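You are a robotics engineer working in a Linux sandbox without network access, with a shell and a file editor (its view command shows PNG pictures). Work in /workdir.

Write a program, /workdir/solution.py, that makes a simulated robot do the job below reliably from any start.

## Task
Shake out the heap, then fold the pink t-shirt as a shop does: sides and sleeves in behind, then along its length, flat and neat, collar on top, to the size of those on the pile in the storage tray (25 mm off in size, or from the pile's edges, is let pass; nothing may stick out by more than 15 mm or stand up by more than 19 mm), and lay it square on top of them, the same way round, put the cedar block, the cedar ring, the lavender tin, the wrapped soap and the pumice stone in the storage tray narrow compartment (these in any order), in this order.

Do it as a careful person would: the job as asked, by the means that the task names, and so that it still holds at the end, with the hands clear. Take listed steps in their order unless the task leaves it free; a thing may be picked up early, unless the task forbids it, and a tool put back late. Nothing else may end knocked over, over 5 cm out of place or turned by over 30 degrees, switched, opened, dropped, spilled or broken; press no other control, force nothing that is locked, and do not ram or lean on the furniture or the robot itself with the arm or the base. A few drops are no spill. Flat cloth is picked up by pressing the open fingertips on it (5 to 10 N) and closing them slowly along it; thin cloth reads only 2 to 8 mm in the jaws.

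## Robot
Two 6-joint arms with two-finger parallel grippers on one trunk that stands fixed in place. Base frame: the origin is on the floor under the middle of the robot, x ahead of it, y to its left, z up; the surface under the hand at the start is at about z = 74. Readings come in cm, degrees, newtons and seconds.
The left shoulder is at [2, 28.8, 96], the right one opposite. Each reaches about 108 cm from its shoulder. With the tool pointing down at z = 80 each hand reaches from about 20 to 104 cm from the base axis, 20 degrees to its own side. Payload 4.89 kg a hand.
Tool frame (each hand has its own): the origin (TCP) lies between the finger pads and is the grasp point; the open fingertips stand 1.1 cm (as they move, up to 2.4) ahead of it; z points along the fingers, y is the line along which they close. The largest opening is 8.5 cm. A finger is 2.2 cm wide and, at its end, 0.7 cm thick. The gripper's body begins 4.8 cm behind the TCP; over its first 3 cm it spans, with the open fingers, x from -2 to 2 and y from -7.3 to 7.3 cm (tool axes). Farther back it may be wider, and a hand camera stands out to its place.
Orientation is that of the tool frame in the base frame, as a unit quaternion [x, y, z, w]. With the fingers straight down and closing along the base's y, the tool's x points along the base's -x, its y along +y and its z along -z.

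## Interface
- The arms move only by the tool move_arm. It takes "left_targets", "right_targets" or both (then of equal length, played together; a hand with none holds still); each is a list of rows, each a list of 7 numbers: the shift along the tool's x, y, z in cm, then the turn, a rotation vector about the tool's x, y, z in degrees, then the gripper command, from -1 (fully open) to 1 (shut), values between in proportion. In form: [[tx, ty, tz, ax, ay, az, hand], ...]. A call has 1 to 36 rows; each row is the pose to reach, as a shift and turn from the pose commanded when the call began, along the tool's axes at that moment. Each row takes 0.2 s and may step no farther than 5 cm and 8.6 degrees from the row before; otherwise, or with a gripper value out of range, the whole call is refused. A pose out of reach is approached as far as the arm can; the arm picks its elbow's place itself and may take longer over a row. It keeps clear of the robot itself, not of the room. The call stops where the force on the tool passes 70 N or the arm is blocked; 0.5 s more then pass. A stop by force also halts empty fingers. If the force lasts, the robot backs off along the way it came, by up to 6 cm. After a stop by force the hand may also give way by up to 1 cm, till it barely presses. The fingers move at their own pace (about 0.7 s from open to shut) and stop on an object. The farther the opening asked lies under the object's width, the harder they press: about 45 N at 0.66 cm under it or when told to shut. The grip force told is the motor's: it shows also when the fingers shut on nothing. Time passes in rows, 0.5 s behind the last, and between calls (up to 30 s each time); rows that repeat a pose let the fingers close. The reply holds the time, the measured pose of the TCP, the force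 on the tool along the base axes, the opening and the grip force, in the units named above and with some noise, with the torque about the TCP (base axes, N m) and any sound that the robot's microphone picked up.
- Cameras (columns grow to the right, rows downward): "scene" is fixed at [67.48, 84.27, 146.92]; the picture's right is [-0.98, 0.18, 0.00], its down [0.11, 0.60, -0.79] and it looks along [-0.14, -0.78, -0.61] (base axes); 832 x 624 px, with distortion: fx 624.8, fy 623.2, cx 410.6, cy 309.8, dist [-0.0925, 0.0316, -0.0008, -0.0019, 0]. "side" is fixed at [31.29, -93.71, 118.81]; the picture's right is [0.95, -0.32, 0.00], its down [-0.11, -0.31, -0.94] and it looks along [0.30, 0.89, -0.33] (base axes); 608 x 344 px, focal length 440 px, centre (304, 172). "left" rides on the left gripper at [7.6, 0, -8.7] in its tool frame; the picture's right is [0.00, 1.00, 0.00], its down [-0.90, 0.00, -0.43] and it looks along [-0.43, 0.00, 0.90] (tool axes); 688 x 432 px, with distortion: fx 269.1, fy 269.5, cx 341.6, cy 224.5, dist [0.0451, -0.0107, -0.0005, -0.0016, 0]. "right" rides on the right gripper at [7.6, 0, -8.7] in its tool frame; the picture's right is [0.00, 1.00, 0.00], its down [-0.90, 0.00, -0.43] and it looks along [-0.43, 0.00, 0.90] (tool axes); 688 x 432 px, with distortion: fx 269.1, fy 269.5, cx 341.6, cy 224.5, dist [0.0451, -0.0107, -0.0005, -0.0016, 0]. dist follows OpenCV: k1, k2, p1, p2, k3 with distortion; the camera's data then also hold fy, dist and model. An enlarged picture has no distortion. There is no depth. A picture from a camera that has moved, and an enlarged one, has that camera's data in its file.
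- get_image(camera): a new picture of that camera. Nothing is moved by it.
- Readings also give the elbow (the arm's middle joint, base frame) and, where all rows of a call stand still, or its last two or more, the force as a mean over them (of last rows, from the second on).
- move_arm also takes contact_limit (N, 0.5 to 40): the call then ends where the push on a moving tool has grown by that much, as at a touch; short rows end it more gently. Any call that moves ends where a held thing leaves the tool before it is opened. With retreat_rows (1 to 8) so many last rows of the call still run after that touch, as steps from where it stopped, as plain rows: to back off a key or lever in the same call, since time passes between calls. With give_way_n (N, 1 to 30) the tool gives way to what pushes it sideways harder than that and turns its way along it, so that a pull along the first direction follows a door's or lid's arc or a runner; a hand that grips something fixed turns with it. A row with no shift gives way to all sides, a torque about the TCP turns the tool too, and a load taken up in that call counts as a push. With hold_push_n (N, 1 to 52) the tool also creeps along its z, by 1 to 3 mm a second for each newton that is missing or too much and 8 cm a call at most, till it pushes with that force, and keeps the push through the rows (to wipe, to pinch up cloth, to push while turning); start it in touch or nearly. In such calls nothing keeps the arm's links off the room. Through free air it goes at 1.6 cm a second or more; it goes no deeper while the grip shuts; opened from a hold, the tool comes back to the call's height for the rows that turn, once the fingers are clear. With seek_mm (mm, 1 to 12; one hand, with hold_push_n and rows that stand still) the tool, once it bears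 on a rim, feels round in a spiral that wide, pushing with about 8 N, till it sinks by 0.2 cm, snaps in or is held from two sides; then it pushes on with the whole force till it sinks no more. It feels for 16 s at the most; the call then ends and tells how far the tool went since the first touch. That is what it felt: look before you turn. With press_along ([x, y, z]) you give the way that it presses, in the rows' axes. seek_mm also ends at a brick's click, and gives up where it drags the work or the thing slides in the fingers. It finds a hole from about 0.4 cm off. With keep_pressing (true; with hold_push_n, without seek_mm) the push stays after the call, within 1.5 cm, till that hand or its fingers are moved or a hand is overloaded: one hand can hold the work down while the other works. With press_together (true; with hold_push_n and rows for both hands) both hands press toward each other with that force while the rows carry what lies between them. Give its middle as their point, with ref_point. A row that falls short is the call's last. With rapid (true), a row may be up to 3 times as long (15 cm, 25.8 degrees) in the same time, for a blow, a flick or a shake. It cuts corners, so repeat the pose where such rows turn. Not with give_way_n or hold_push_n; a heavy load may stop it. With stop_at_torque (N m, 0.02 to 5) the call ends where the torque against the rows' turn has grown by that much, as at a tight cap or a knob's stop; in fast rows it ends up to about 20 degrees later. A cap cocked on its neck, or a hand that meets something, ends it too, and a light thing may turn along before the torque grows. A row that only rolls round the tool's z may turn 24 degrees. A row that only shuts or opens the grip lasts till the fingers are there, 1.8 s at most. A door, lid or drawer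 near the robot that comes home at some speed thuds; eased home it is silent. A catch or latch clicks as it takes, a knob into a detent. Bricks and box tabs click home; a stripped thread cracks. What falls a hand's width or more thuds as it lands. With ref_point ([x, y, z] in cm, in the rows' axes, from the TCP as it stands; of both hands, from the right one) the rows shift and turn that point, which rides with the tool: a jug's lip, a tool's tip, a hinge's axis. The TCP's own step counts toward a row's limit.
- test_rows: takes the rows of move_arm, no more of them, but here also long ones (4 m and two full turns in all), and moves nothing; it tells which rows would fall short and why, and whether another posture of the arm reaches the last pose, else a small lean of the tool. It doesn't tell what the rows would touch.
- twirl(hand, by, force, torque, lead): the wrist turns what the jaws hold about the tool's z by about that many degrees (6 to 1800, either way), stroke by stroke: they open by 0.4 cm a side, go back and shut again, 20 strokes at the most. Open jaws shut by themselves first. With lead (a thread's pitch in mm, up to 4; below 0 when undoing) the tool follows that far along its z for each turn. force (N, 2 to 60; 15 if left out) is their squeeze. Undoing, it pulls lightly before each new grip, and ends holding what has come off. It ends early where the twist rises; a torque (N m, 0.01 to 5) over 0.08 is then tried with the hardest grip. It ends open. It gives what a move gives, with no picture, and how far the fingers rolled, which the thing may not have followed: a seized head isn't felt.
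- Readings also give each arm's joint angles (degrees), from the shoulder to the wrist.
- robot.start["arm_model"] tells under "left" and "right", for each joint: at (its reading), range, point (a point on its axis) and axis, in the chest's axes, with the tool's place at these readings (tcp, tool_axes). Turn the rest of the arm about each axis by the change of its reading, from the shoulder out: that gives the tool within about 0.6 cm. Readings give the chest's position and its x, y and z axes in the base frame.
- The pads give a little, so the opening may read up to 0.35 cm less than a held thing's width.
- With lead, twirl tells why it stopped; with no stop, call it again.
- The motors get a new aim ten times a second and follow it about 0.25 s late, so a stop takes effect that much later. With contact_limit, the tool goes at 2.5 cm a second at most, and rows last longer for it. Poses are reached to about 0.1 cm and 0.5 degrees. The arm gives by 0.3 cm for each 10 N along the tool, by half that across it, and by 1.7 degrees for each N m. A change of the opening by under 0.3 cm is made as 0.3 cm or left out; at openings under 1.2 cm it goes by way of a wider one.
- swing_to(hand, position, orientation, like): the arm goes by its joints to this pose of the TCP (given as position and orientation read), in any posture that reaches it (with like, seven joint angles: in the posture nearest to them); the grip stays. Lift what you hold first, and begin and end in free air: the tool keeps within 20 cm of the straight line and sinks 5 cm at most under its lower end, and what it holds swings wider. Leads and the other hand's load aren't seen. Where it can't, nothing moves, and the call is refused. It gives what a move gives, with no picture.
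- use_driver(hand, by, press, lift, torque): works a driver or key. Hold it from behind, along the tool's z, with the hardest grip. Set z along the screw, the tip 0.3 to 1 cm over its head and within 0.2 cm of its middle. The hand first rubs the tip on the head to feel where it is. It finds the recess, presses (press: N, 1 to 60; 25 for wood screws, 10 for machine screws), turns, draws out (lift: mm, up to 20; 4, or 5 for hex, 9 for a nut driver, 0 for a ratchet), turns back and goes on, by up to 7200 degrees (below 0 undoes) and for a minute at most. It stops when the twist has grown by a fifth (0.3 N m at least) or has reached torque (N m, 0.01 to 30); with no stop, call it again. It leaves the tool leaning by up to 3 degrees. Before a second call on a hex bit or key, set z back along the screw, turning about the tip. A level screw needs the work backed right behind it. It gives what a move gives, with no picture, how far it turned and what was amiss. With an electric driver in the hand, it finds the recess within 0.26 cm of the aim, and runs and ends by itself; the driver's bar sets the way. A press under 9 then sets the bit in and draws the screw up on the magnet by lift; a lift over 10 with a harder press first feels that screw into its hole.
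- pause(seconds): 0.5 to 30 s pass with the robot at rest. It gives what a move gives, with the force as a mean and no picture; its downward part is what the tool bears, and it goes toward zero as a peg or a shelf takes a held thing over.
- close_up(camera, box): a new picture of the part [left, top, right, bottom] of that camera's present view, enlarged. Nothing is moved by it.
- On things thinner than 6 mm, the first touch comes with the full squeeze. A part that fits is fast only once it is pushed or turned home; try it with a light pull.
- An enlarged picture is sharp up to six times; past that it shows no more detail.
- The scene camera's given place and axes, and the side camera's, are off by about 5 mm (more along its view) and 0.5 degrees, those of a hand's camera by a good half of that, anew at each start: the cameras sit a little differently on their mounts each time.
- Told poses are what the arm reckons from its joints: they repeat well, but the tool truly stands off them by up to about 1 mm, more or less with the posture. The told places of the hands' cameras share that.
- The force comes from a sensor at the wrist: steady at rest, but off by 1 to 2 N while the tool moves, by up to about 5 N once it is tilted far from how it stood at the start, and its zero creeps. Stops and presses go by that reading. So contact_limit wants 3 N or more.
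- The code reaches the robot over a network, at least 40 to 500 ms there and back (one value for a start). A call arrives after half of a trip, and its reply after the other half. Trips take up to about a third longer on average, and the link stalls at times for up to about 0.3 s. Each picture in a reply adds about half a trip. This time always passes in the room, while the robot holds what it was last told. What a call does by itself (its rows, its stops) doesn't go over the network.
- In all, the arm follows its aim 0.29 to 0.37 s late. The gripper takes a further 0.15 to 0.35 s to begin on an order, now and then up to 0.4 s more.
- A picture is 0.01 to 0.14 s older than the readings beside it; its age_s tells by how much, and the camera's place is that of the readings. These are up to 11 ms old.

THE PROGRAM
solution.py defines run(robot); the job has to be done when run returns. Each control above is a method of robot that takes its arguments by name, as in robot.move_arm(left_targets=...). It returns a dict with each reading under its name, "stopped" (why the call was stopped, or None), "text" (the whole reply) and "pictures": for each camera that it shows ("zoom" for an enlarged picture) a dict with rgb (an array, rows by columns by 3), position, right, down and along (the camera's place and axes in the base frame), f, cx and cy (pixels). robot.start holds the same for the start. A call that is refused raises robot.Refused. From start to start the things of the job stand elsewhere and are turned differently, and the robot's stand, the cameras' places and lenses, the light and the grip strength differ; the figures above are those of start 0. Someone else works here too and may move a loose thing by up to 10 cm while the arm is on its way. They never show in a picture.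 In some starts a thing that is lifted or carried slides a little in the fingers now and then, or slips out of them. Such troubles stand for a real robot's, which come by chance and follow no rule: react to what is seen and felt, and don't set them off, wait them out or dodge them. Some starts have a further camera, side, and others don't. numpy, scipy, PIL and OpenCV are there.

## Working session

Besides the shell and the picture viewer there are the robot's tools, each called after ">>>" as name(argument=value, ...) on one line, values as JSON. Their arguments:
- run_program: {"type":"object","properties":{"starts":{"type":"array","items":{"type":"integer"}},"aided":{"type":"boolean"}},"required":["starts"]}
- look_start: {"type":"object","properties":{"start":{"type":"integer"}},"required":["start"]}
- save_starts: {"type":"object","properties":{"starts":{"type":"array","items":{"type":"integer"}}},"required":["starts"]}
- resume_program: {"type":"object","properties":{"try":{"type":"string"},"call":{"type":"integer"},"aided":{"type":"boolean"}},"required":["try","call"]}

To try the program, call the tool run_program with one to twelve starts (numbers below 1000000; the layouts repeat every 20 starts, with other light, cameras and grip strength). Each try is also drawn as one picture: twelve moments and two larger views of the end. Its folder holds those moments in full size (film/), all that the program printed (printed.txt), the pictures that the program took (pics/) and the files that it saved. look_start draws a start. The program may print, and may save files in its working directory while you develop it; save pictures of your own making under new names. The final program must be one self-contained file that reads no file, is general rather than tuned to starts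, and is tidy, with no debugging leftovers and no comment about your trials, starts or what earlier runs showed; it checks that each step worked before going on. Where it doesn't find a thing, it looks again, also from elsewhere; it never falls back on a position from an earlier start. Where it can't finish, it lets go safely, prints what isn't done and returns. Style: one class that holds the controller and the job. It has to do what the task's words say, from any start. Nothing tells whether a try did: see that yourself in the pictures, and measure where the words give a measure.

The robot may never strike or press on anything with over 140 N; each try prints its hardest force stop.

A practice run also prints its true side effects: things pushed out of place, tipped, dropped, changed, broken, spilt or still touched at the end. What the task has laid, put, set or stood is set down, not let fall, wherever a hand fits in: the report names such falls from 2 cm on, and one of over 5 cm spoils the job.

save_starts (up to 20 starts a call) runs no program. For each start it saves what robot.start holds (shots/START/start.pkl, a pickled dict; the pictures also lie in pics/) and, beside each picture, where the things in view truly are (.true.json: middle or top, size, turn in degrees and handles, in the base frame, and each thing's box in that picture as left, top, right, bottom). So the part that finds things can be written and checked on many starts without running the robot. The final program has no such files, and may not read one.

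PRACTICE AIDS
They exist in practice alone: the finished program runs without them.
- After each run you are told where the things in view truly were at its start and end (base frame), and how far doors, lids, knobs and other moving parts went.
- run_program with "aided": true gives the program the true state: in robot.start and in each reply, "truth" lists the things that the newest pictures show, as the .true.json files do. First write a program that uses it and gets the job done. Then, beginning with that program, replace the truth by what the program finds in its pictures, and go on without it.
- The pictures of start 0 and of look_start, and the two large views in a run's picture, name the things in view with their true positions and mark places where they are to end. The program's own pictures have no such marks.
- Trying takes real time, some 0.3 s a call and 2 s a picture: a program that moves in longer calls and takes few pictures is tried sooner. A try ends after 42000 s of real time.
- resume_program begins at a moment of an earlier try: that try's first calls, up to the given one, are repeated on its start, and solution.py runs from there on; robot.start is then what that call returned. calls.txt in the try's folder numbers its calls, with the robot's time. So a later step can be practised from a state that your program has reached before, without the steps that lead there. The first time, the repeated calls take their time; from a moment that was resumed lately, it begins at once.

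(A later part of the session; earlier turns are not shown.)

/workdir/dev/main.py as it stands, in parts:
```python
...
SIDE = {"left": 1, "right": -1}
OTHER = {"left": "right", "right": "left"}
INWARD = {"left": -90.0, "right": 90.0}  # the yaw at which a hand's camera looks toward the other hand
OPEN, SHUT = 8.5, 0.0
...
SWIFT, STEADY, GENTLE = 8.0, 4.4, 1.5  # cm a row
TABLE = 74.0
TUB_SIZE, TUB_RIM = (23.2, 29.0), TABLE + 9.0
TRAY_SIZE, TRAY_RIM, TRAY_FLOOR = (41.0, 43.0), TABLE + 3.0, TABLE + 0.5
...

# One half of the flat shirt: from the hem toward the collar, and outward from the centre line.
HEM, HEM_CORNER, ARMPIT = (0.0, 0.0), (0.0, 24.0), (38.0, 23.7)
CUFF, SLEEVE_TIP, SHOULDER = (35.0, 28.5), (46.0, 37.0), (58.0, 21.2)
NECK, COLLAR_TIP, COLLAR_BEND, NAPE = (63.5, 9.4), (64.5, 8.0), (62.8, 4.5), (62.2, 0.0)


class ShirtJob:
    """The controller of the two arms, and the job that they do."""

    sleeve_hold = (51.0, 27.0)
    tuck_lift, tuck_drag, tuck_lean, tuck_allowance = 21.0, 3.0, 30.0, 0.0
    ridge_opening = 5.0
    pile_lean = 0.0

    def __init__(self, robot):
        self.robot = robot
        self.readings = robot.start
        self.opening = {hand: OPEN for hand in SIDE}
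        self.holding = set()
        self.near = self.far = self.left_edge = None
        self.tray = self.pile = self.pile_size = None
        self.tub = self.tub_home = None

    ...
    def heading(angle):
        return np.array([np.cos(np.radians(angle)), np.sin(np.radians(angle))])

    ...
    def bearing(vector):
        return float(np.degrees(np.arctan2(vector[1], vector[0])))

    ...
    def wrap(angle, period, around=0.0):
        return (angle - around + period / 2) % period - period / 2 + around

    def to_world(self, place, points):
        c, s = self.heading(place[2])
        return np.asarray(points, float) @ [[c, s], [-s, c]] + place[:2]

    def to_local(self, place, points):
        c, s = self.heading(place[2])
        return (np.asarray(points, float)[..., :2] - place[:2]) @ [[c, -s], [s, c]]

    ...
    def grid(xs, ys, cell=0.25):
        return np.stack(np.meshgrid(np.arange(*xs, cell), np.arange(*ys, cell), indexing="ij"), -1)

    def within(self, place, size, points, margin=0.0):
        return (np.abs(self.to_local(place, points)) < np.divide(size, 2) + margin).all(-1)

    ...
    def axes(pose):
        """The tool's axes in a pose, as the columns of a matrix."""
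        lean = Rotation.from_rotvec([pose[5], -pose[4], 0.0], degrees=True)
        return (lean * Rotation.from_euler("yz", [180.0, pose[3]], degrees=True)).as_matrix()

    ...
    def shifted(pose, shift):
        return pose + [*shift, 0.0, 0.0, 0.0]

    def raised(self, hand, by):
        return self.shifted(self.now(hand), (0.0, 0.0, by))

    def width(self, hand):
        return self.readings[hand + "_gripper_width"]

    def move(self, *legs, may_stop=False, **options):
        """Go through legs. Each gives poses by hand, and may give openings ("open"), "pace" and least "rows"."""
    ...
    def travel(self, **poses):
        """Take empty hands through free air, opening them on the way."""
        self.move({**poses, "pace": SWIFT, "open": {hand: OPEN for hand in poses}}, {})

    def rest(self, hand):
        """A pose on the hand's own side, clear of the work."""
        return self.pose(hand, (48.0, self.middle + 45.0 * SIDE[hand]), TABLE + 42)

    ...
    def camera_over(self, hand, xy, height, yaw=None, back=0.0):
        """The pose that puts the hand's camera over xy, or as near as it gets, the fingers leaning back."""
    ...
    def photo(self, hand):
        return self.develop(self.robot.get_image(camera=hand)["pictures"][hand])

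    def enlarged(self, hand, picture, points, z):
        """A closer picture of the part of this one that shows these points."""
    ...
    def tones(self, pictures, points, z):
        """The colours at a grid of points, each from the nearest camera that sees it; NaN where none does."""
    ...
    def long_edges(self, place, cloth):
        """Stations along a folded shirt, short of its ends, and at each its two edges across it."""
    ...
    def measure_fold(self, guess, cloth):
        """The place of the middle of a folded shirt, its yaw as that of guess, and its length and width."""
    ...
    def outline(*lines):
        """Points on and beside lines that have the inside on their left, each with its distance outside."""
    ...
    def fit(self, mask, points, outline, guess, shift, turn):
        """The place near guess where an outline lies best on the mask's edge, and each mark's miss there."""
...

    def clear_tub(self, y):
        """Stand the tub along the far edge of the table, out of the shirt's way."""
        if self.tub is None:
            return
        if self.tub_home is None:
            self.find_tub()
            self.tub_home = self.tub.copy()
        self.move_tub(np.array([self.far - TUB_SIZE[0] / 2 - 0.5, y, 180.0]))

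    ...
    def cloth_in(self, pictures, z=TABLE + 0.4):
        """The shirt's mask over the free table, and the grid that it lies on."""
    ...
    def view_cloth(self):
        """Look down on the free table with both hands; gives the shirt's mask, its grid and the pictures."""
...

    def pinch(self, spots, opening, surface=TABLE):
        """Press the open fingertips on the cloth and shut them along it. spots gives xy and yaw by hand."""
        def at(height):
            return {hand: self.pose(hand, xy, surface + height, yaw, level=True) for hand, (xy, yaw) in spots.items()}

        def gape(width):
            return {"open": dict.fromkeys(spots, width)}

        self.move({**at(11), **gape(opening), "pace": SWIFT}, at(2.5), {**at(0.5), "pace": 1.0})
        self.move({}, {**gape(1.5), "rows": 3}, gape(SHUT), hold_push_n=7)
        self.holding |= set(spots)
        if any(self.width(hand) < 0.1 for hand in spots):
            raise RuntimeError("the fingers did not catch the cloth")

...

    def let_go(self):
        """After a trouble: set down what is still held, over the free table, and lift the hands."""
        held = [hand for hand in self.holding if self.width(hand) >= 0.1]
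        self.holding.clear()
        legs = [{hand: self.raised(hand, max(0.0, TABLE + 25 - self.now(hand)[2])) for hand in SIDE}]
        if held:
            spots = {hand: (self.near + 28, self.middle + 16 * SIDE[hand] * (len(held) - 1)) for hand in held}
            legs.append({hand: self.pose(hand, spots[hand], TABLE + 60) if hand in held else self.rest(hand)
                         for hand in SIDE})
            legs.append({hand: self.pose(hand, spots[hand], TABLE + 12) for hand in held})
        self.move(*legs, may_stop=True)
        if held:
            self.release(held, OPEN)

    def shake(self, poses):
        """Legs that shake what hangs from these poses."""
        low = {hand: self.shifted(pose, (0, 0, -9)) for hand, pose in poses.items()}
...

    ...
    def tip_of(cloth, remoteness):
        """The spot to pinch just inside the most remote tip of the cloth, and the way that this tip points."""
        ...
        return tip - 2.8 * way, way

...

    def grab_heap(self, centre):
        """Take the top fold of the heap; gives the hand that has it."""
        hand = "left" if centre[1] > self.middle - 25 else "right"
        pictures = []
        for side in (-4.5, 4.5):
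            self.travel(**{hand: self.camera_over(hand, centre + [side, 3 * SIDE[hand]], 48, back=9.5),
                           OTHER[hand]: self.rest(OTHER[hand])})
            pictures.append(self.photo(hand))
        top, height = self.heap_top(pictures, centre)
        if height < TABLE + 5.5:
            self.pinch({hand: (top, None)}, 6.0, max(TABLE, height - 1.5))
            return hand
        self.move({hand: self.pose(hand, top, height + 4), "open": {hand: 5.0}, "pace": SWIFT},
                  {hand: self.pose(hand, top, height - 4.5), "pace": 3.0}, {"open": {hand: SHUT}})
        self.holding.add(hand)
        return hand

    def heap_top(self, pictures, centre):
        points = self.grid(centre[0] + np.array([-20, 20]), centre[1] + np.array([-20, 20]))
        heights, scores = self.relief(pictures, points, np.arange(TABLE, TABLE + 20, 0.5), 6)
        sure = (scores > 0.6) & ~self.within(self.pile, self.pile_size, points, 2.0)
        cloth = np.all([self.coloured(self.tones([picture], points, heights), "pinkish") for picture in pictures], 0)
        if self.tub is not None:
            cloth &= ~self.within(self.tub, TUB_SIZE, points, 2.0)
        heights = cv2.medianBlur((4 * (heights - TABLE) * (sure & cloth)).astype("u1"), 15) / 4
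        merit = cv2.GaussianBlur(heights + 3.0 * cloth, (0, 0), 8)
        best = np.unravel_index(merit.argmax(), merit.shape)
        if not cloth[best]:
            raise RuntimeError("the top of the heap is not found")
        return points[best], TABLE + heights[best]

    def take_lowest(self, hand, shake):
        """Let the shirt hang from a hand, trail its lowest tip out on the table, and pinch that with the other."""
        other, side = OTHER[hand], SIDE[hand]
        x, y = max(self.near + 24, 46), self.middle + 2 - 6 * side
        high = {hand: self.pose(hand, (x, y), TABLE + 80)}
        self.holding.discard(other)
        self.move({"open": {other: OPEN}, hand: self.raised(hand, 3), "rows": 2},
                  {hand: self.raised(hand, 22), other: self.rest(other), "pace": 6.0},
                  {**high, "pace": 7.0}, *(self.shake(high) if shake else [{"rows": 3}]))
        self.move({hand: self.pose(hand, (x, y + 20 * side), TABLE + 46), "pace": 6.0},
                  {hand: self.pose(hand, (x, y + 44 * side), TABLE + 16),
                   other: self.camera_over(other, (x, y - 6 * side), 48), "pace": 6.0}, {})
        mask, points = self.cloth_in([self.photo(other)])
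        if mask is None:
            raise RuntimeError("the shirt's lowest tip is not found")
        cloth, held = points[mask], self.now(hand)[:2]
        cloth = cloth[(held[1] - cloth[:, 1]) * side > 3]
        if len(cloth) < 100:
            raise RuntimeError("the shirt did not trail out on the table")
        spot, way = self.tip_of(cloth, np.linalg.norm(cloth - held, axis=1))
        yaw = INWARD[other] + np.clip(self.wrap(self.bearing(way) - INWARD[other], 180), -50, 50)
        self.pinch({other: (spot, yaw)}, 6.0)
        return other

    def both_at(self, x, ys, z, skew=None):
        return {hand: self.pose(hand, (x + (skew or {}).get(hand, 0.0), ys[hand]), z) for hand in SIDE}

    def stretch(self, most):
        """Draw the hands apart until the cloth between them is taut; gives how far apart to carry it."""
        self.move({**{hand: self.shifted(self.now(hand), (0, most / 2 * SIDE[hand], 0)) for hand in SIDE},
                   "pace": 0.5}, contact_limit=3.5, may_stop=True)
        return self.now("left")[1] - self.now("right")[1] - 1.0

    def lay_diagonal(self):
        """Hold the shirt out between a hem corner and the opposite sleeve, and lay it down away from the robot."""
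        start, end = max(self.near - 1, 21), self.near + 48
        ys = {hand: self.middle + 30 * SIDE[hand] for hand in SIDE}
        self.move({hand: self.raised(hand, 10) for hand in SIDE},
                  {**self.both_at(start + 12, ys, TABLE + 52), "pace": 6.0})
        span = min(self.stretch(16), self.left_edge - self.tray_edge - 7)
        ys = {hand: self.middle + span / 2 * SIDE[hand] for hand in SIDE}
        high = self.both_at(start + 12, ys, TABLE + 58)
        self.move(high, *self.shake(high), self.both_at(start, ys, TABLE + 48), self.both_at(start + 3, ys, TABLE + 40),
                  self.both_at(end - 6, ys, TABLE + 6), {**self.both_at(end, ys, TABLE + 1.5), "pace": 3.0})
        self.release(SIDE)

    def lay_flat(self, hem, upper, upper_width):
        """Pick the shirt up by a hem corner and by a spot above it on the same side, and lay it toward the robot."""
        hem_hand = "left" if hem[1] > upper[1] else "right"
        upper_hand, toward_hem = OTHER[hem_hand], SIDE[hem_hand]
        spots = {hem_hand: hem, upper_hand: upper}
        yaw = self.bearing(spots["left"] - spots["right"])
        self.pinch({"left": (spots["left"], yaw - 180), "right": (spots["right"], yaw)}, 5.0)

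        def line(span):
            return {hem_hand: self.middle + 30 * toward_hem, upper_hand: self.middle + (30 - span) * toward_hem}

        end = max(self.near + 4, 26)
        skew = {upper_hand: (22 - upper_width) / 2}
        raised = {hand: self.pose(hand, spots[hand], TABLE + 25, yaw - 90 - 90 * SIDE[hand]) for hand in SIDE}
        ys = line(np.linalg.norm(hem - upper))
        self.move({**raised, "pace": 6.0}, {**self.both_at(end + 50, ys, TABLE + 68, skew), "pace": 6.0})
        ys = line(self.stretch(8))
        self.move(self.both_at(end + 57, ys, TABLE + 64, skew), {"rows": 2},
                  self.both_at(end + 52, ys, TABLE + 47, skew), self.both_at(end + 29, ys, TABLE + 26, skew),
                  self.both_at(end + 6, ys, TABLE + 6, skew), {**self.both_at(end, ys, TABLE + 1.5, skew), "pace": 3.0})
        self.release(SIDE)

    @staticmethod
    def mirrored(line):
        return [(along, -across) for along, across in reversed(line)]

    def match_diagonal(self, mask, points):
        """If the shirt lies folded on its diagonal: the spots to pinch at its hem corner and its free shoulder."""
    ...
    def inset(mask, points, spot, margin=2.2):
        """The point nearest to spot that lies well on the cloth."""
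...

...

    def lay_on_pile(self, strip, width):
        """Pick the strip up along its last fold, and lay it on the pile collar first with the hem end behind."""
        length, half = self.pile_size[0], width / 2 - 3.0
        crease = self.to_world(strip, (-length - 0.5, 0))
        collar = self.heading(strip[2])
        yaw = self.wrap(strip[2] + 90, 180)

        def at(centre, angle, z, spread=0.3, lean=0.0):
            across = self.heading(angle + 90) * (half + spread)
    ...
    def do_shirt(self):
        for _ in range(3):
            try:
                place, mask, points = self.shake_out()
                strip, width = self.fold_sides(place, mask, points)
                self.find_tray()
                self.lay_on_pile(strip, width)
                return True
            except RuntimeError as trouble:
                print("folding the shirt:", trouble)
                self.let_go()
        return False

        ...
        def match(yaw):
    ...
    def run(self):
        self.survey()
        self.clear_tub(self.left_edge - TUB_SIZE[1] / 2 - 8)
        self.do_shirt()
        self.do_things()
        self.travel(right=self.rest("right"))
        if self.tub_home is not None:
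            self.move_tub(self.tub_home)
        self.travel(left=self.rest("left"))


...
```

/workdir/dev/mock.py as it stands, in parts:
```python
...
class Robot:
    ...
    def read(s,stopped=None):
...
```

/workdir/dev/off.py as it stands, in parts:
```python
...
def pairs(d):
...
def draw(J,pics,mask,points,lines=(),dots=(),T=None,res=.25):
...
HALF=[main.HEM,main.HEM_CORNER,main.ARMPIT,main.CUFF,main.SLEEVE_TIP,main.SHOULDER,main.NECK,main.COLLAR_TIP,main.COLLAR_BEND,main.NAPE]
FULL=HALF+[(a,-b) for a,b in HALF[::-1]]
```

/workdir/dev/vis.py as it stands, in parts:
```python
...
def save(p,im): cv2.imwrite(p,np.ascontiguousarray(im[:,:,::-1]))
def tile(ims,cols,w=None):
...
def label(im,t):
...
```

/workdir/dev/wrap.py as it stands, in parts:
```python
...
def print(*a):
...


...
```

View /workdir/dev/o.png

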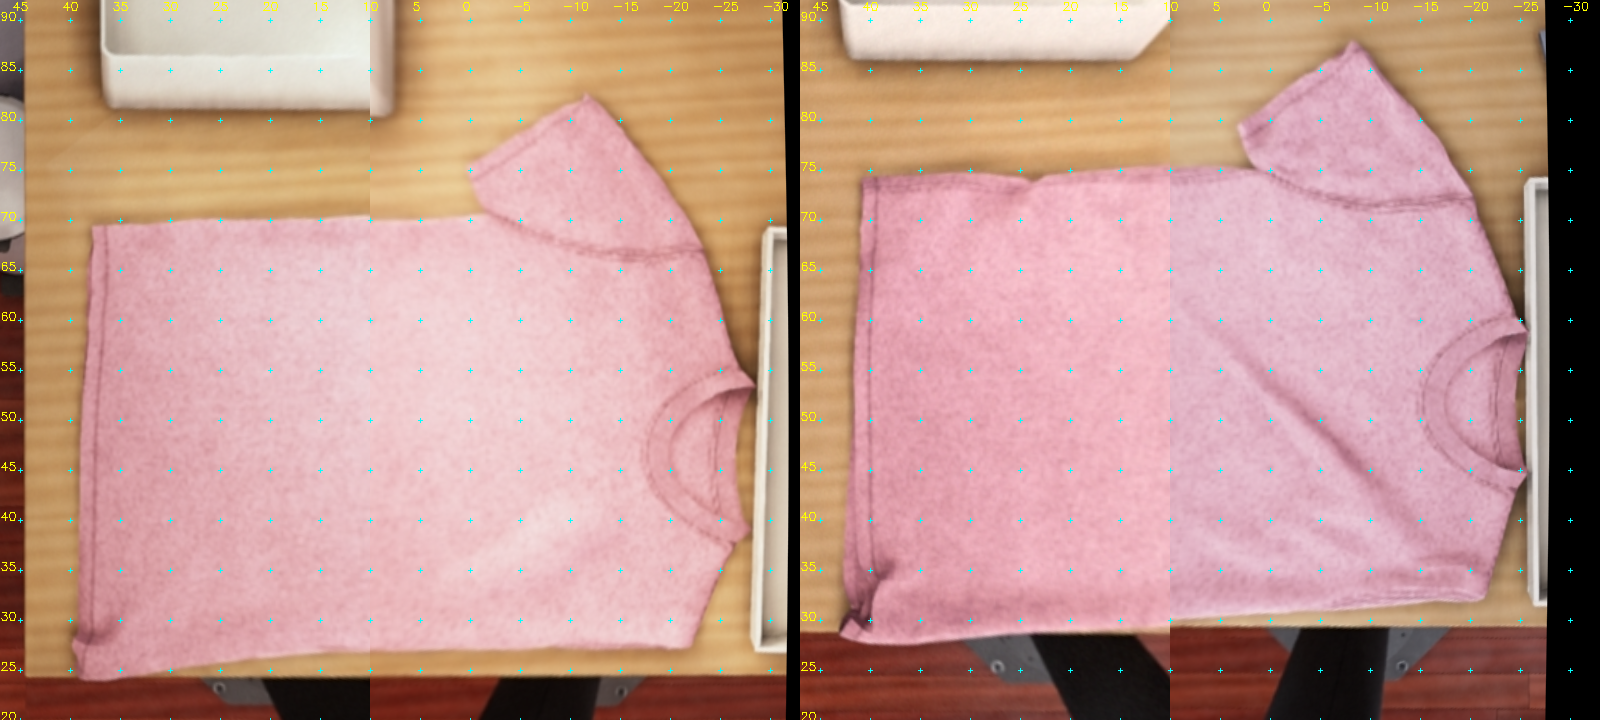

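```bash
cd /workdir; cp dev/main.py dev/main_v1.py; python3 - <<'EOF'
import re
s=open('dev/main.py').read()
def between(a,b,new):
    global s
    i=s.index(a); j=s.index(b,i); s=s[:i]+new+s[j:]
between("# One half of the flat shirt","\n\nclass ShirtJob",'''# One half of the flat shirt: from the hem toward the collar, and outward from the centre line.
HEM_CORNER, ARMPIT, SHOULDER, NAPE = (0.4, 23.5), (39.7, 23.8), (61.4, 21.0), (65.1, 0.0)
COLLAR = [NAPE, (65.4, 4.0), (66.7, 7.5), (65.1, 9.3)]
SLEEVE = [SHOULDER, (57.3, 28.4), (50.3, 36.0), (38.3, 28.8)]
''')
between("    sleeve_hold =","    def __init__",'''    tuck_lift, tuck_drag, tuck_lean, tuck_allowance = 21.0, -1.0, 30.0, -0.5
    ridge_opening = 5.0
    pile_lean = 0.0

''')
between("    def raised(self","    def width(",'''    def raised(self, hand, by):
        now = self.now(hand)
        return self.pose(hand, now[:2], now[2] + by, now[3], now[4:])

''')
between("    def pinch(self","    def let_go(",'''    def inset(self, mask, points, spot, margin=2.2):
        """The point nearest to spot that lies well on the cloth, with room for a hand."""
        good = cv2.distanceTransform(mask.astype("u1"), cv2.DIST_L2, 5) * 0.25 > margin
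        good &= (points[..., 0] > self.near + 3) & (points[..., 1] < self.left_edge - 2)
        good &= ~self.within(self.tray, TRAY_SIZE, points, 4.0)
        if self.tub is not None:
            good &= ~self.within(self.tub, TUB_SIZE, points, 6.5)
        if not good.any():
            raise RuntimeError("there is no room to pinch the shirt")
        return points[good][np.linalg.norm(points[good] - spot, axis=1).argmin()]

    def pinch(self, spots, opening, surface=TABLE):
        """Press the open fingertips on the cloth and shut them along it. spots gives xy and yaw by hand."""
        def at(height):
            return {hand: self.pose(hand, xy, surface + height, yaw, level=True) for hand, (xy, yaw) in spots.items()}

        def gape(width):
            return {"open": dict.fromkeys(spots, width)}

        self.move({**at(11), **gape(opening), "pace": SWIFT}, at(2.5), {**at(0.5), "pace": 1.0})
        outward = {hand: self.shifted(self.now(hand), (*(-0.5 * self.heading(yaw)), 0.0))
                   for hand, (_, yaw) in spots.items()}
        self.move({}, {**outward, **gape(1.3), "rows": 5}, gape(SHUT), hold_push_n=7)
        self.holding |= set(spots)
        if any(self.width(hand) < 0.1 for hand in spots):
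            raise RuntimeError("the fingers did not catch the cloth")

    def pinch_line(self, ends, opening):
        """Pinch two spots, shutting the fingers across the line between them; gives spots and yaws by hand."""
        spots = dict(zip(("right", "left"), sorted(ends, key=lambda spot: spot[1])))
        yaw = self.bearing(spots["left"] - spots["right"])
        yaws = {"left": yaw - 180, "right": yaw}
        self.pinch({hand: (spots[hand], yaws[hand]) for hand in SIDE}, opening)
        return spots, yaws

    def release(self, hands, opening=4.0):
        """Open the fingers and draw them back off the cloth."""
        self.holding -= set(hands)
        back = {hand: self.shifted(self.now(hand), -5 * self.axes(self.now(hand))[:, 2]) for hand in hands}
        up = {hand: self.pose(hand, pose[:2], max(pose[2], TABLE + 18), pose[3], pose[4:])
              for hand, pose in back.items()}
        self.move({"open": dict.fromkeys(hands, opening)}, {**back, "pace": 2.5}, up)

''')
between("    def grab_heap(","    def heap_top(",'''    def grab_heap(self, centre):
        """Take the top fold of the heap; gives the hand that has it."""
        hand = "left" if centre[1] > self.middle - 25 else "right"
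        pictures = []
        for side in (-4.5, 4.5):
            self.travel(**{hand: self.camera_over(hand, centre + [side, 3 * SIDE[hand]], 48, back=9.5),
                           OTHER[hand]: self.rest(OTHER[hand])})
            pictures.append(self.photo(hand))
        top, height = self.heap_top(pictures, centre)
        if height < TABLE + 5.5:
            self.pinch({hand: (top, INWARD[hand])}, 6.0, max(TABLE, height - 1.5))
            return hand
        self.move({hand: self.pose(hand, top, height + 4), "open": {hand: 5.0}, "pace": SWIFT},
                  {hand: self.pose(hand, top, height - 4.5), "pace": 3.0}, {"open": {hand: SHUT}})
        self.holding.add(hand)
        return hand

    def grab_corner(self, mask, points):
        """Take the corner that stands out farthest from a shirt that lies spread; gives the hand that has it."""
        cloth = points[mask]
        spot, way = self.tip_of(cloth, np.linalg.norm(cloth - cloth.mean(0), axis=1))
        spot = self.inset(mask, points, spot, 1.2)
        hand = "left" if spot[1] > self.middle - 10 else "right"
        self.travel(**{OTHER[hand]: self.rest(OTHER[hand])})
        self.pinch({hand: (spot, self.yaw_along(hand, way))}, 6.0)
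        return hand

    def yaw_along(self, hand, way):
        return INWARD[hand] + np.clip(self.wrap(self.bearing(way) - INWARD[hand], 180), -50, 50)

''')
s=s.replace('''        points = self.grid(centre[0] + np.array([-20, 20]), centre[1] + np.array([-20, 20]))
        heights''','''        points = self.grid(centre[0] + np.array([-14, 14]), centre[1] + np.array([-14, 14]))
        heights''')
between("    def take_lowest(","    def both_at(",'''    def take_lowest(self, hand, first=False):
        """Let the shirt hang from a hand, trail its lowest tip out on the table, and pinch that with the other.

        The first time it is shaken, and it hangs shorter, as it is held by its middle."""
        other, side = OTHER[hand], SIDE[hand]
        x, y = max(self.near + 24, 46), self.middle + 2 - (20 if first else 6) * side
        high = {hand: self.pose(hand, (x, y), TABLE + 80)}
        self.holding.discard(other)
        self.move({"open": {other: OPEN}, hand: self.raised(hand, 3), "rows": 2},
                  {hand: self.raised(hand, 22), other: self.rest(other), "pace": 6.0},
                  {**high, "pace": 7.0}, *(self.shake(high) if first else [{"rows": 3}]))
        self.move({hand: self.pose(hand, (x, y + 22 * side), TABLE + 48), "pace": 6.0},
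                  {hand: self.pose(hand, (x, y + 46 * side), TABLE + 16),
                   other: self.camera_over(other, (x, y - 6 * side), 48), "pace": 6.0}, {})
        mask, points = self.cloth_in([self.photo(other)])
        if mask is None:
            raise RuntimeError("the shirt's lowest tip is not found")
        cloth, held = points[mask], self.now(hand)[:2]
        cloth = cloth[(held[1] - cloth[:, 1]) * side > 3]
        if len(cloth) < 100:
            raise RuntimeError("the shirt did not trail out on the table")
        spot, way = self.tip_of(cloth, np.linalg.norm(cloth - held, axis=1))
        self.pinch({other: (self.inset(mask, points, spot, 1.2), self.yaw_along(other, way))}, 6.0)
        return other

''')
between("    def both_at(","    def stretch(",'''    def both_at(self, x, ys, height, lean=0.0):
        return {hand: self.pose(hand, (x, ys[hand]), TABLE + height, lean=(lean, 0.0)) for hand in SIDE}

''')
between("    def lay_diagonal(","    def lay_on_pile(",'''    def lay_diagonal(self):
        """Hold the shirt out between a hem corner and the opposite sleeve, and lay it down away from the robot."""
        start, end = max(self.near - 1, 21), self.near + 48
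        ys = {hand: self.middle + 30 * SIDE[hand] for hand in SIDE}
        self.move({hand: self.raised(hand, 10) for hand in SIDE}, {**self.both_at(start + 12, ys, 52), "pace": 6.0})
        span = min(self.stretch(16), self.left_edge - self.tray_edge - 7)
        ys = {hand: self.middle + 1 + span / 2 * SIDE[hand] for hand in SIDE}
        high = self.both_at(start + 12, ys, 58)
        self.move(high, *self.shake(high), self.both_at(start, ys, 48), self.both_at(start + 3, ys, 40),
                  self.both_at(end - 6, ys, 6), {**self.both_at(end, ys, 1.5), "pace": 3.0})
        self.release(SIDE)

    def hang(self, hem, shoulder, x, height):
        """Lift the shirt by a spot on its hem and one on a shoulder, to hang at x; gives each hand's y."""
        spots, yaws = self.pinch_line([hem, shoulder], self.ridge_opening)
        raised = {hand: self.pose(hand, spots[hand], TABLE + 22, yaws[hand]) for hand in SIDE}
        self.move({**raised, "pace": 6.0},
                  {**self.both_at(x, self.lane(hem, shoulder, np.linalg.norm(hem - shoulder)), height), "pace": 6.0})

    def lane(self, hem, shoulder, span):
        """Each hand's y that brings the shirt to lie midway between the tray and the table's edge."""
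        hem_hand = "left" if hem[1] > shoulder[1] else "right"
        middle = self.middle + 2.0 * SIDE[hem_hand] + 0.5
        return {hand: middle + span / 2 * SIDE[hand] for hand in SIDE}

    def lay_flat(self, hem, shoulder):
        """Let the shirt hang from one side, and lay it down toward the robot."""
        end = max(self.near + 5, 26)
        self.hang(hem, shoulder, end + 50, 68)
        ys = self.lane(hem, shoulder, self.stretch(6))
        self.move(self.both_at(end + 57, ys, 64), {"rows": 2}, self.both_at(end + 52, ys, 47),
                  self.both_at(end + 29, ys, 26), self.both_at(end + 6, ys, 6),
                  {**self.both_at(end, ys, 1.5), "pace": 3.0})
        self.release(SIDE)

    def fit_part(self, mask, points, line, side, anchor, guess, shift, turn):
        """Fit a part of the shirt's outline, mirrored where side is -1, whose point anchor lies near guess.

        Gives the place of the shirt as this part tells it (the middle of its hem), and the mean miss."""
        line = (np.array(line) - anchor) * (1, side)
        place, misses = self.fit(mask, points, self.outline(line[::side]), np.array(guess), shift, turn)
        place[:2] = self.to_world(place, np.multiply(anchor, (-1, -side)))
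        return place, np.minimum(np.abs(misses), 3).mean()

    def match_diagonal(self, mask, points):
        """If the shirt lies folded on its diagonal: the spots to pinch at its hem corner and its free shoulder."""
        cloth, matches = points[mask], []
        for side in (1, -1):
            guess = (np.percentile(cloth[:, 0], 1), cloth[:, 1].mean(), 138.0 * side)
            place, miss = self.fit_part(mask, points, COLLAR + SLEEVE, side, SHOULDER, guess, 18, 28)
            hem, _ = self.tip_of(cloth, -side * cloth[:, 1])
            astray = np.linalg.norm(hem - self.to_world(place, np.multiply(HEM_CORNER, (1, side))))
            matches.append((miss + 0.06 * max(astray - 8, 0), side, place, hem, miss, astray))
        miss, side, place, hem, *self.debug = min(matches, key=lambda match: match[0])
        self.debug += [place, side]
        if miss > 0.8 or len(cloth) / 16 < 1550:
            return None
        shoulder = self.to_world(place, (SHOULDER[0] - 2.0, (SHOULDER[1] - 1.0) * side))
        return self.inset(mask, points, hem, 1.2), self.inset(mask, points, shoulder)

    def match_flat(self, mask, points):
        """If the shirt lies spread out along y: its place as the far hem corner tells it, and as the collar does."""
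        cloth, matches = points[mask], []
        half = COLLAR + [(62.7, 17.0)]
        top = [(along, -across) for along, across in half[:0:-1]] + half
        corner = [(30.0, ARMPIT[1]), HEM_CORNER, (0.0, 0.0), (0.0, -10.0)]
        for far in (1, -1):
            end = cloth[-far * cloth[:, 1] > np.max(-far * cloth[:, 1]) - 8].mean(0)
            by_collar, miss = self.fit_part(mask, points, top, 1, NAPE, (*end, -90.0 * far), 12, 20)
            expected = self.to_world(by_collar, np.multiply(HEM_CORNER, (1, far)))
            by_hem, more = self.fit_part(mask, points, corner, far, HEM_CORNER, (*expected, by_collar[2]), 10, 16)
            matches.append((miss + more, by_hem, by_collar, miss, more))
        miss, by_hem, by_collar, *self.debug = min(matches, key=lambda match: match[0])
        self.debug += [by_hem, by_collar]
        if miss > 1.2 or len(cloth) / 16 < 2500:
            return None
        return by_hem, by_collar

    def far_line(self, mask, points, by_hem, by_collar, across):
        """The spots on the hem and on the shoulder at this distance from the centre line, on the far side."""
        far = -np.sign(by_collar[2])
        top = np.interp(across, (COLLAR[-1][1], SHOULDER[1]), (COLLAR[-1][0], SHOULDER[0]))
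        spots = self.to_world(by_hem, (2.6, far * across)), self.to_world(by_collar, (top - 2.6, far * across))
        return [self.inset(mask, points, spot) for spot in spots]

    def front_is_up(self, place, pictures):
        """Whether the deep front neckline shows."""
        return self.neckline(place, pictures) > 0.03

    def neckline(self, place, pictures):
        hand = "left" if place[2] > 0 else "right"
        corners = self.to_world(place, [(along, across) for along in (46, 70) for across in (-14, 14)])
        picture = self.enlarged(hand, pictures[hand], corners, TABLE)
        local = self.grid((52, 62), (-4.5, 4.5), 0.1)
        local[..., 0] += local[..., 1] ** 2 / 15
        light = self.tones([picture], self.to_world(place, local), TABLE + 0.4)[..., 2]
        profile = cv2.GaussianBlur(np.nan_to_num(light, nan=np.nanmean(light)).mean(1)[:, None], (0, 0), 1.5)[:, 0]
        dips = np.minimum(profile[:-16], profile[16:]) - profile[8:-8]
        return dips[15:70].max()

    def shake_out(self):
        """Bring the shirt from however it lies to flat and face up; gives the ends of its far fold line."""
        for _ in range(8):
            mask, points, pictures = self.view_cloth()
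            flat = self.match_flat(mask, points)
            if flat and self.front_is_up(flat[1], pictures):
                return self.far_line(mask, points, *flat, self.pile_size[1] / 2 + 0.3)
            spots = self.far_line(mask, points, *flat, 20.5) if flat else self.match_diagonal(mask, points)
            if spots:
                hem_side = np.sign(spots[0][1] - spots[1][1])
                if self.tub is not None and (self.tub[1] - self.middle) * hem_side < 0:
                    self.travel(right=self.rest("right"))
                    self.clear_tub(hem_side)
                else:
                    self.lay_flat(*spots)
                continue
            if mask.sum() / 16 < 800:
                hand = self.take_lowest(self.grab_heap(points[mask].mean(0)), first=True)
            else:
                hand = self.grab_corner(mask, points)
            self.take_lowest(self.take_lowest(hand))
            self.lay_diagonal()
        raise RuntimeError("the shirt does not come to lie flat")

    # ---------------------------------------------------------------- folding

    def fold_far_side(self, hem, shoulder):
        """Let the shirt hang from its far fold line, and lay it down away from the robot, onto the flap."""
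        start, end = max(self.near - 1, 21), self.near + 49
        self.hang(hem, shoulder, start + 6, 56)
        ys, lean = self.lane(hem, shoulder, np.linalg.norm(hem - shoulder) + 2.0), -self.tuck_lean
        self.move(self.both_at(start, ys, 53), {"rows": 2}, self.both_at(start + 1, ys, 49),
                  self.both_at(start + 11, ys, 35), self.both_at(end - 8, ys, 7.5, lean),
                  {**self.both_at(end - 3, ys, 3, lean), "pace": 2.0},
                  {**self.both_at(end, ys, 1.2, lean), "pace": GENTLE})
        self.release(SIDE, 3.0)

    def fold_near_side(self, place, cloth):
        """Lift the near fold line till its flap hangs free, and lay it down again onto the flap."""
        far = int(-np.sign(place[2]))
        stations, edges = self.long_edges(place, cloth)
        slope, offset = np.polyfit(stations, edges[far], 1)
        if np.abs(edges[far] - offset - slope * stations).max() > 3:
            raise RuntimeError("the first side did not fold in cleanly")
        offset -= far * (self.pile_size[1] + 0.5 + self.tuck_allowance)
        local = self.to_local(place, cloth)
        on_line = local[np.abs(local[:, 1] - offset - slope * local[:, 0]) < 1.0, 0]
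        ends = np.array([on_line.min() + 2.6, on_line.max() - 2.9])
        spots, yaws = self.pinch_line(self.to_world(place, np.column_stack([ends, offset + slope * ends])),
                                      self.ridge_opening)
        along = self.heading(yaws["right"])
        out = self.heading(yaws["right"] + 90)

        def at(outward, height, lean=0.0):
            return {hand: self.pose(hand, spots[hand] + out * outward + 0.8 * SIDE[hand] * along,
                                    TABLE + height, yaws[hand], -out * lean) for hand in SIDE}

        lift, drag, lean = self.tuck_lift, self.tuck_drag, self.tuck_lean
        self.move({**at(-4, 3), "pace": 2.0}, at(-2 - lift, lift, lean), {"rows": 2})
        self.move({**at(drag - 9, 8, lean), "pace": 3.0}, {**at(drag - 3, 3, lean), "pace": 2.0},
                  {**at(drag, 1.2, lean), "pace": GENTLE})
        self.release(SIDE, 3.0)

    def fold_sides(self, hem, shoulder):
        """Fold both sides and sleeves in behind; gives the place of the strip's collar end, and its width."""
        place = np.array([self.near + 35, self.middle, 90.0 * np.sign(shoulder[1] - hem[1])])
        self.fold_far_side(hem, shoulder)
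        mask, points, _ = self.view_cloth()
        self.fold_near_side(place, points[mask])
        mask, points, _ = self.view_cloth()
        stations, edges = self.long_edges(place, points[mask])
        if np.abs(edges[1] - edges[-1] - self.pile_size[1]).max() > 6:
            raise RuntimeError("the sides did not fold to the pile's width")
        strip, size = self.measure_fold(place, points[mask])
        strip[:2] = self.to_world(strip, (size[0] / 2, 0))
        return strip, size[1]

''')
s=s.replace('''                place, mask, points = self.shake_out()
                strip, width = self.fold_sides(place, mask, points)''','''                strip, width = self.fold_sides(*self.shake_out())''')
s=s.replace('''    def clear_tub(self, y):
        """Stand the tub along the far edge of the table, out of the shirt's way."""''','''    def clear_tub(self, side):
        """Stand the tub along the far edge of the table, on the side where the shirt's hem is to lie."""''')
s=s.replace("self.far - TUB_SIZE[0] / 2 - 0.5, y, 180.0","self.far - TUB_SIZE[0] / 2 - 0.5, self.middle + 9.5 * side, 180.0")
s=s.replace("self.clear_tub(self.left_edge - TUB_SIZE[1] / 2 - 8)","self.clear_tub(1)")
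open('dev/main.py','w').write(s)
s=open('dev/off.py').read()
s=re.sub(r'HALF=.*','HALF=[(0,0),main.HEM_CORNER,main.ARMPIT]+main.SLEEVE[::-1]+main.COLLAR[::-1]',s)
open('dev/off.py','w').write(s)
EOF
cat > /tmp/t.py <<'EOF'
import sys; sys.path.insert(0,"/workdir/dev")
from off import *
import time
ims=[]
for s,sel in ((7,(1,2)),(2,(1,2,3,4,5,6,7,8)),(0,(1,2))):
    for k,(J,pics,T,n) in enumerate(pairs(f'runs/009_start{s}')):
        if k not in sel: continue
        J.enlarged=lambda h,p,*a:p
        t=time.time(); mask,points=J.cloth_in(pics.values()); f=J.match_flat(mask,points); fd=J.debug; d=J.match_diagonal(mask,points); dd=J.debug
        print(s,n,mask.sum()/16,'flat',np.round(fd[:2],2),round(float(J.neckline(fd[3],pics)),3),'diag',np.round(dd[:2],2),round(time.time()-t,1))
        if f: lines=[J.to_world(f[0],[(30,23.8*q) for q in(-np.sign(f[1][2]),)]+[(0,23.5*-np.sign(f[1][2])),(0,0)]),J.to_world(f[1],FULL[6:-6])]; dots=J.far_line(mask,points,*f,14)
        else: lines=[J.to_world(dd[2],np.array(HALF)*(1,dd[3]))]; dots=d or []
        ims.append(label(draw(J,pics,mask,points,lines,dots,T=T),f'{s}{n}'))
save('dev/o.png',tile(ims,4))
EOF
python3 /tmp/t.py
```

```text
7 #44 1824.25 flat [1.41 2.12] 0.004 diag [0.61 6.39] 0.3
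7 #54 2967.875 flat [0.1  0.19] 0.064 diag [ 0.95 31.04] 0.3
2 #44 2026.75 flat [0.75 1.31] -0.003 diag [0.56 3.99] 0.2
2 #54 3125.25 flat [0.1  0.21] 0.04 diag [ 0.95 35.79] 0.2
2 #64 3186.875 flat [0.26 0.19] 0.012 diag [ 0.76 13.61] 0.2
2 #74 3265.5 flat [0.24 0.19] 0.023 diag [ 0.7  13.64] 0.2
2 #84 3046.75 flat [0.65 0.24] 0.002 diag [ 0.68 20.6 ] 0.2
2 #94 3338.625 flat [0.39 0.15] 0.003 diag [ 0.61 14.58] 0.2
2 #104 2984.25 flat [0.29 0.17] 0.027 diag [ 1.24 30.97] 0.3
2 #115 3170.8125 flat [0.19 0.2 ] 0.022 diag [ 0.79 15.4 ] 0.3
0 #44 1484.0 flat [0.55 2.11] 0.051 diag [0.36 8.64] 0.3
0 #54 2332.625 flat [0.74 0.87] 0.037 diag [ 0.89 32.76] 0.2
```

View /workdir/dev/o.png

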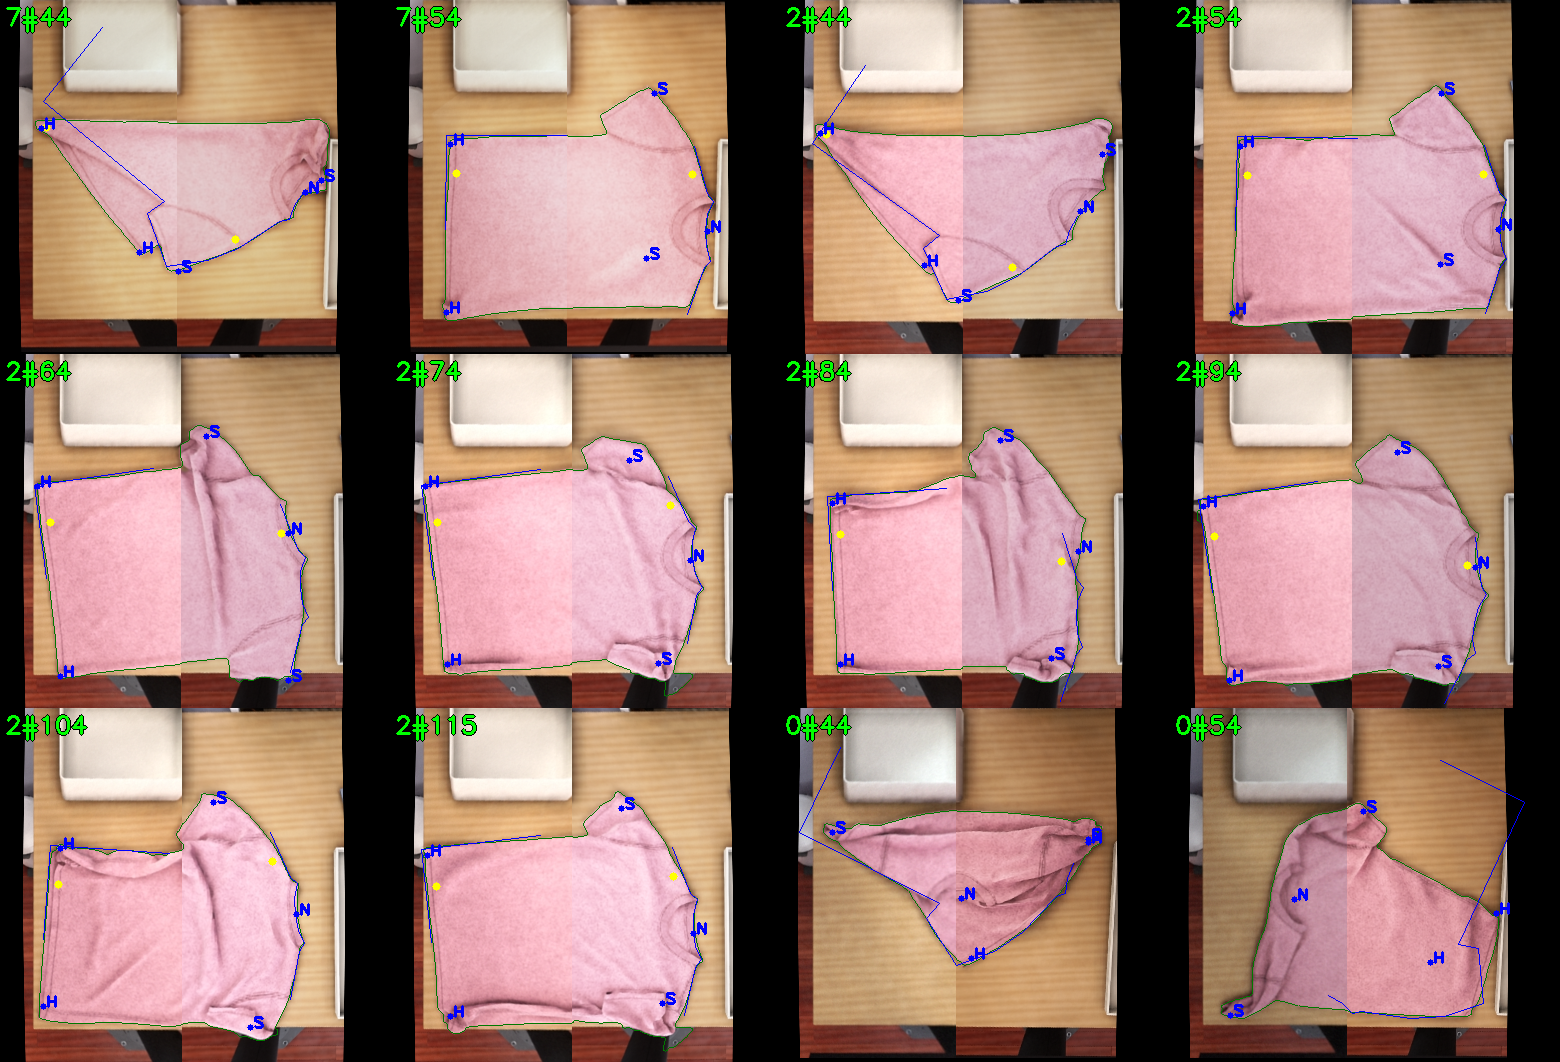

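```bash
cd /workdir; cat > /tmp/ed.py <<'EOF'
def edit(path):
    class E:
        def __init__(e): e.s=open(path).read()
        def between(e,a,b,new):
            i=e.s.index(a); j=e.s.index(b,i); e.s=e.s[:i]+new+e.s[j:]
        def rep(e,a,b):
            assert e.s.count(a)==1,(e.s.count(a),a); e.s=e.s.replace(a,b)
        def save(e): open(path,'w').write(e.s)
    return E()
EOF
cp /tmp/ed.py dev/ed.py; python3 - <<'EOF'
import sys; sys.path.insert(0,'/workdir/dev')
from ed import edit
e=edit('dev/main.py')
e.between('''            end = cloth[-far * cloth''','''            matches.append((miss + more''','''            guess = (*cloth[np.argmax(cloth @ [0.6, far])], -90.0 * far)
            by_hem, more = self.fit_part(mask, points, corner, far, HEM_CORNER, guess, 9, 20)
            guess = (*self.to_world(by_hem, NAPE), by_hem[2])
            by_collar, miss = self.fit_part(mask, points, top, 1, NAPE, guess, 6, 16)
''')
e.between("        local = self.grid((52, 62)","    def shake_out(",'''        polar = self.grid((5.5, 12.0), (-5.6, 5.6), 0.1)
        arcs = polar[..., :1] * np.moveaxis(self.heading(180 + 10 * polar[..., 1]), 0, -1)
        scores = []
        for centre in self.grid((64.5, 67.6), (-1.5, 1.6), 0.75).reshape(-1, 2):
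            light = self.tones([picture], self.to_world(place, arcs + centre), TABLE + 0.4)[..., 2]
            sectors = cv2.resize(np.nan_to_num(light), (4, len(light)), interpolation=cv2.INTER_AREA)
            dips = np.minimum(sectors[:-14], sectors[14:]) - sectors[7:-7]
            dips = cv2.dilate(dips, np.ones((7, 1), "u1")).min(1)
            scores.append(dips[:22].max() + dips[24:].max())
        return max(scores)

''')
e.rep("len(cloth) / 16 < 1550","len(cloth) / 16 < 1600")
e.save()
EOF
python3 /tmp/t.py
```

```text
7 #44 1824.25 flat [0.56 0.9 ] 0.036 diag [0.61 6.39] 0.3
7 #54 2967.875 flat [0.1  0.19] 0.071 diag [ 0.95 31.04] 0.2
2 #44 2026.75 flat [0.13 1.32] 0.114 diag [0.56 3.99] 0.3
2 #54 3125.25 flat [0.1  0.21] 0.091 diag [ 0.95 35.79] 0.2
2 #64 3186.875 flat [0.16 0.19] 0.002 diag [ 0.76 13.61] 0.3
2 #74 3265.5 flat [0.24 0.19] 0.097 diag [ 0.7  13.64] 0.2
2 #84 3046.75 flat [0.68 0.24] 0.005 diag [ 0.68 20.6 ] 0.2
2 #94 3338.625 flat [0.18 0.15] 0.097 diag [ 0.61 14.58] 0.2
2 #104 2984.25 flat [0.34 0.17] 0.004 diag [ 1.24 30.97] 0.2
2 #115 3170.8125 flat [0.49 0.2 ] 0.04 diag [ 0.79 15.4 ] 0.2
0 #44 1484.0 flat [0.92 1.28] 0.031 diag [0.36 8.64] 0.2
0 #54 2332.625 flat [0.86 0.84] -0.001 diag [ 0.89 32.76] 0.2
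```

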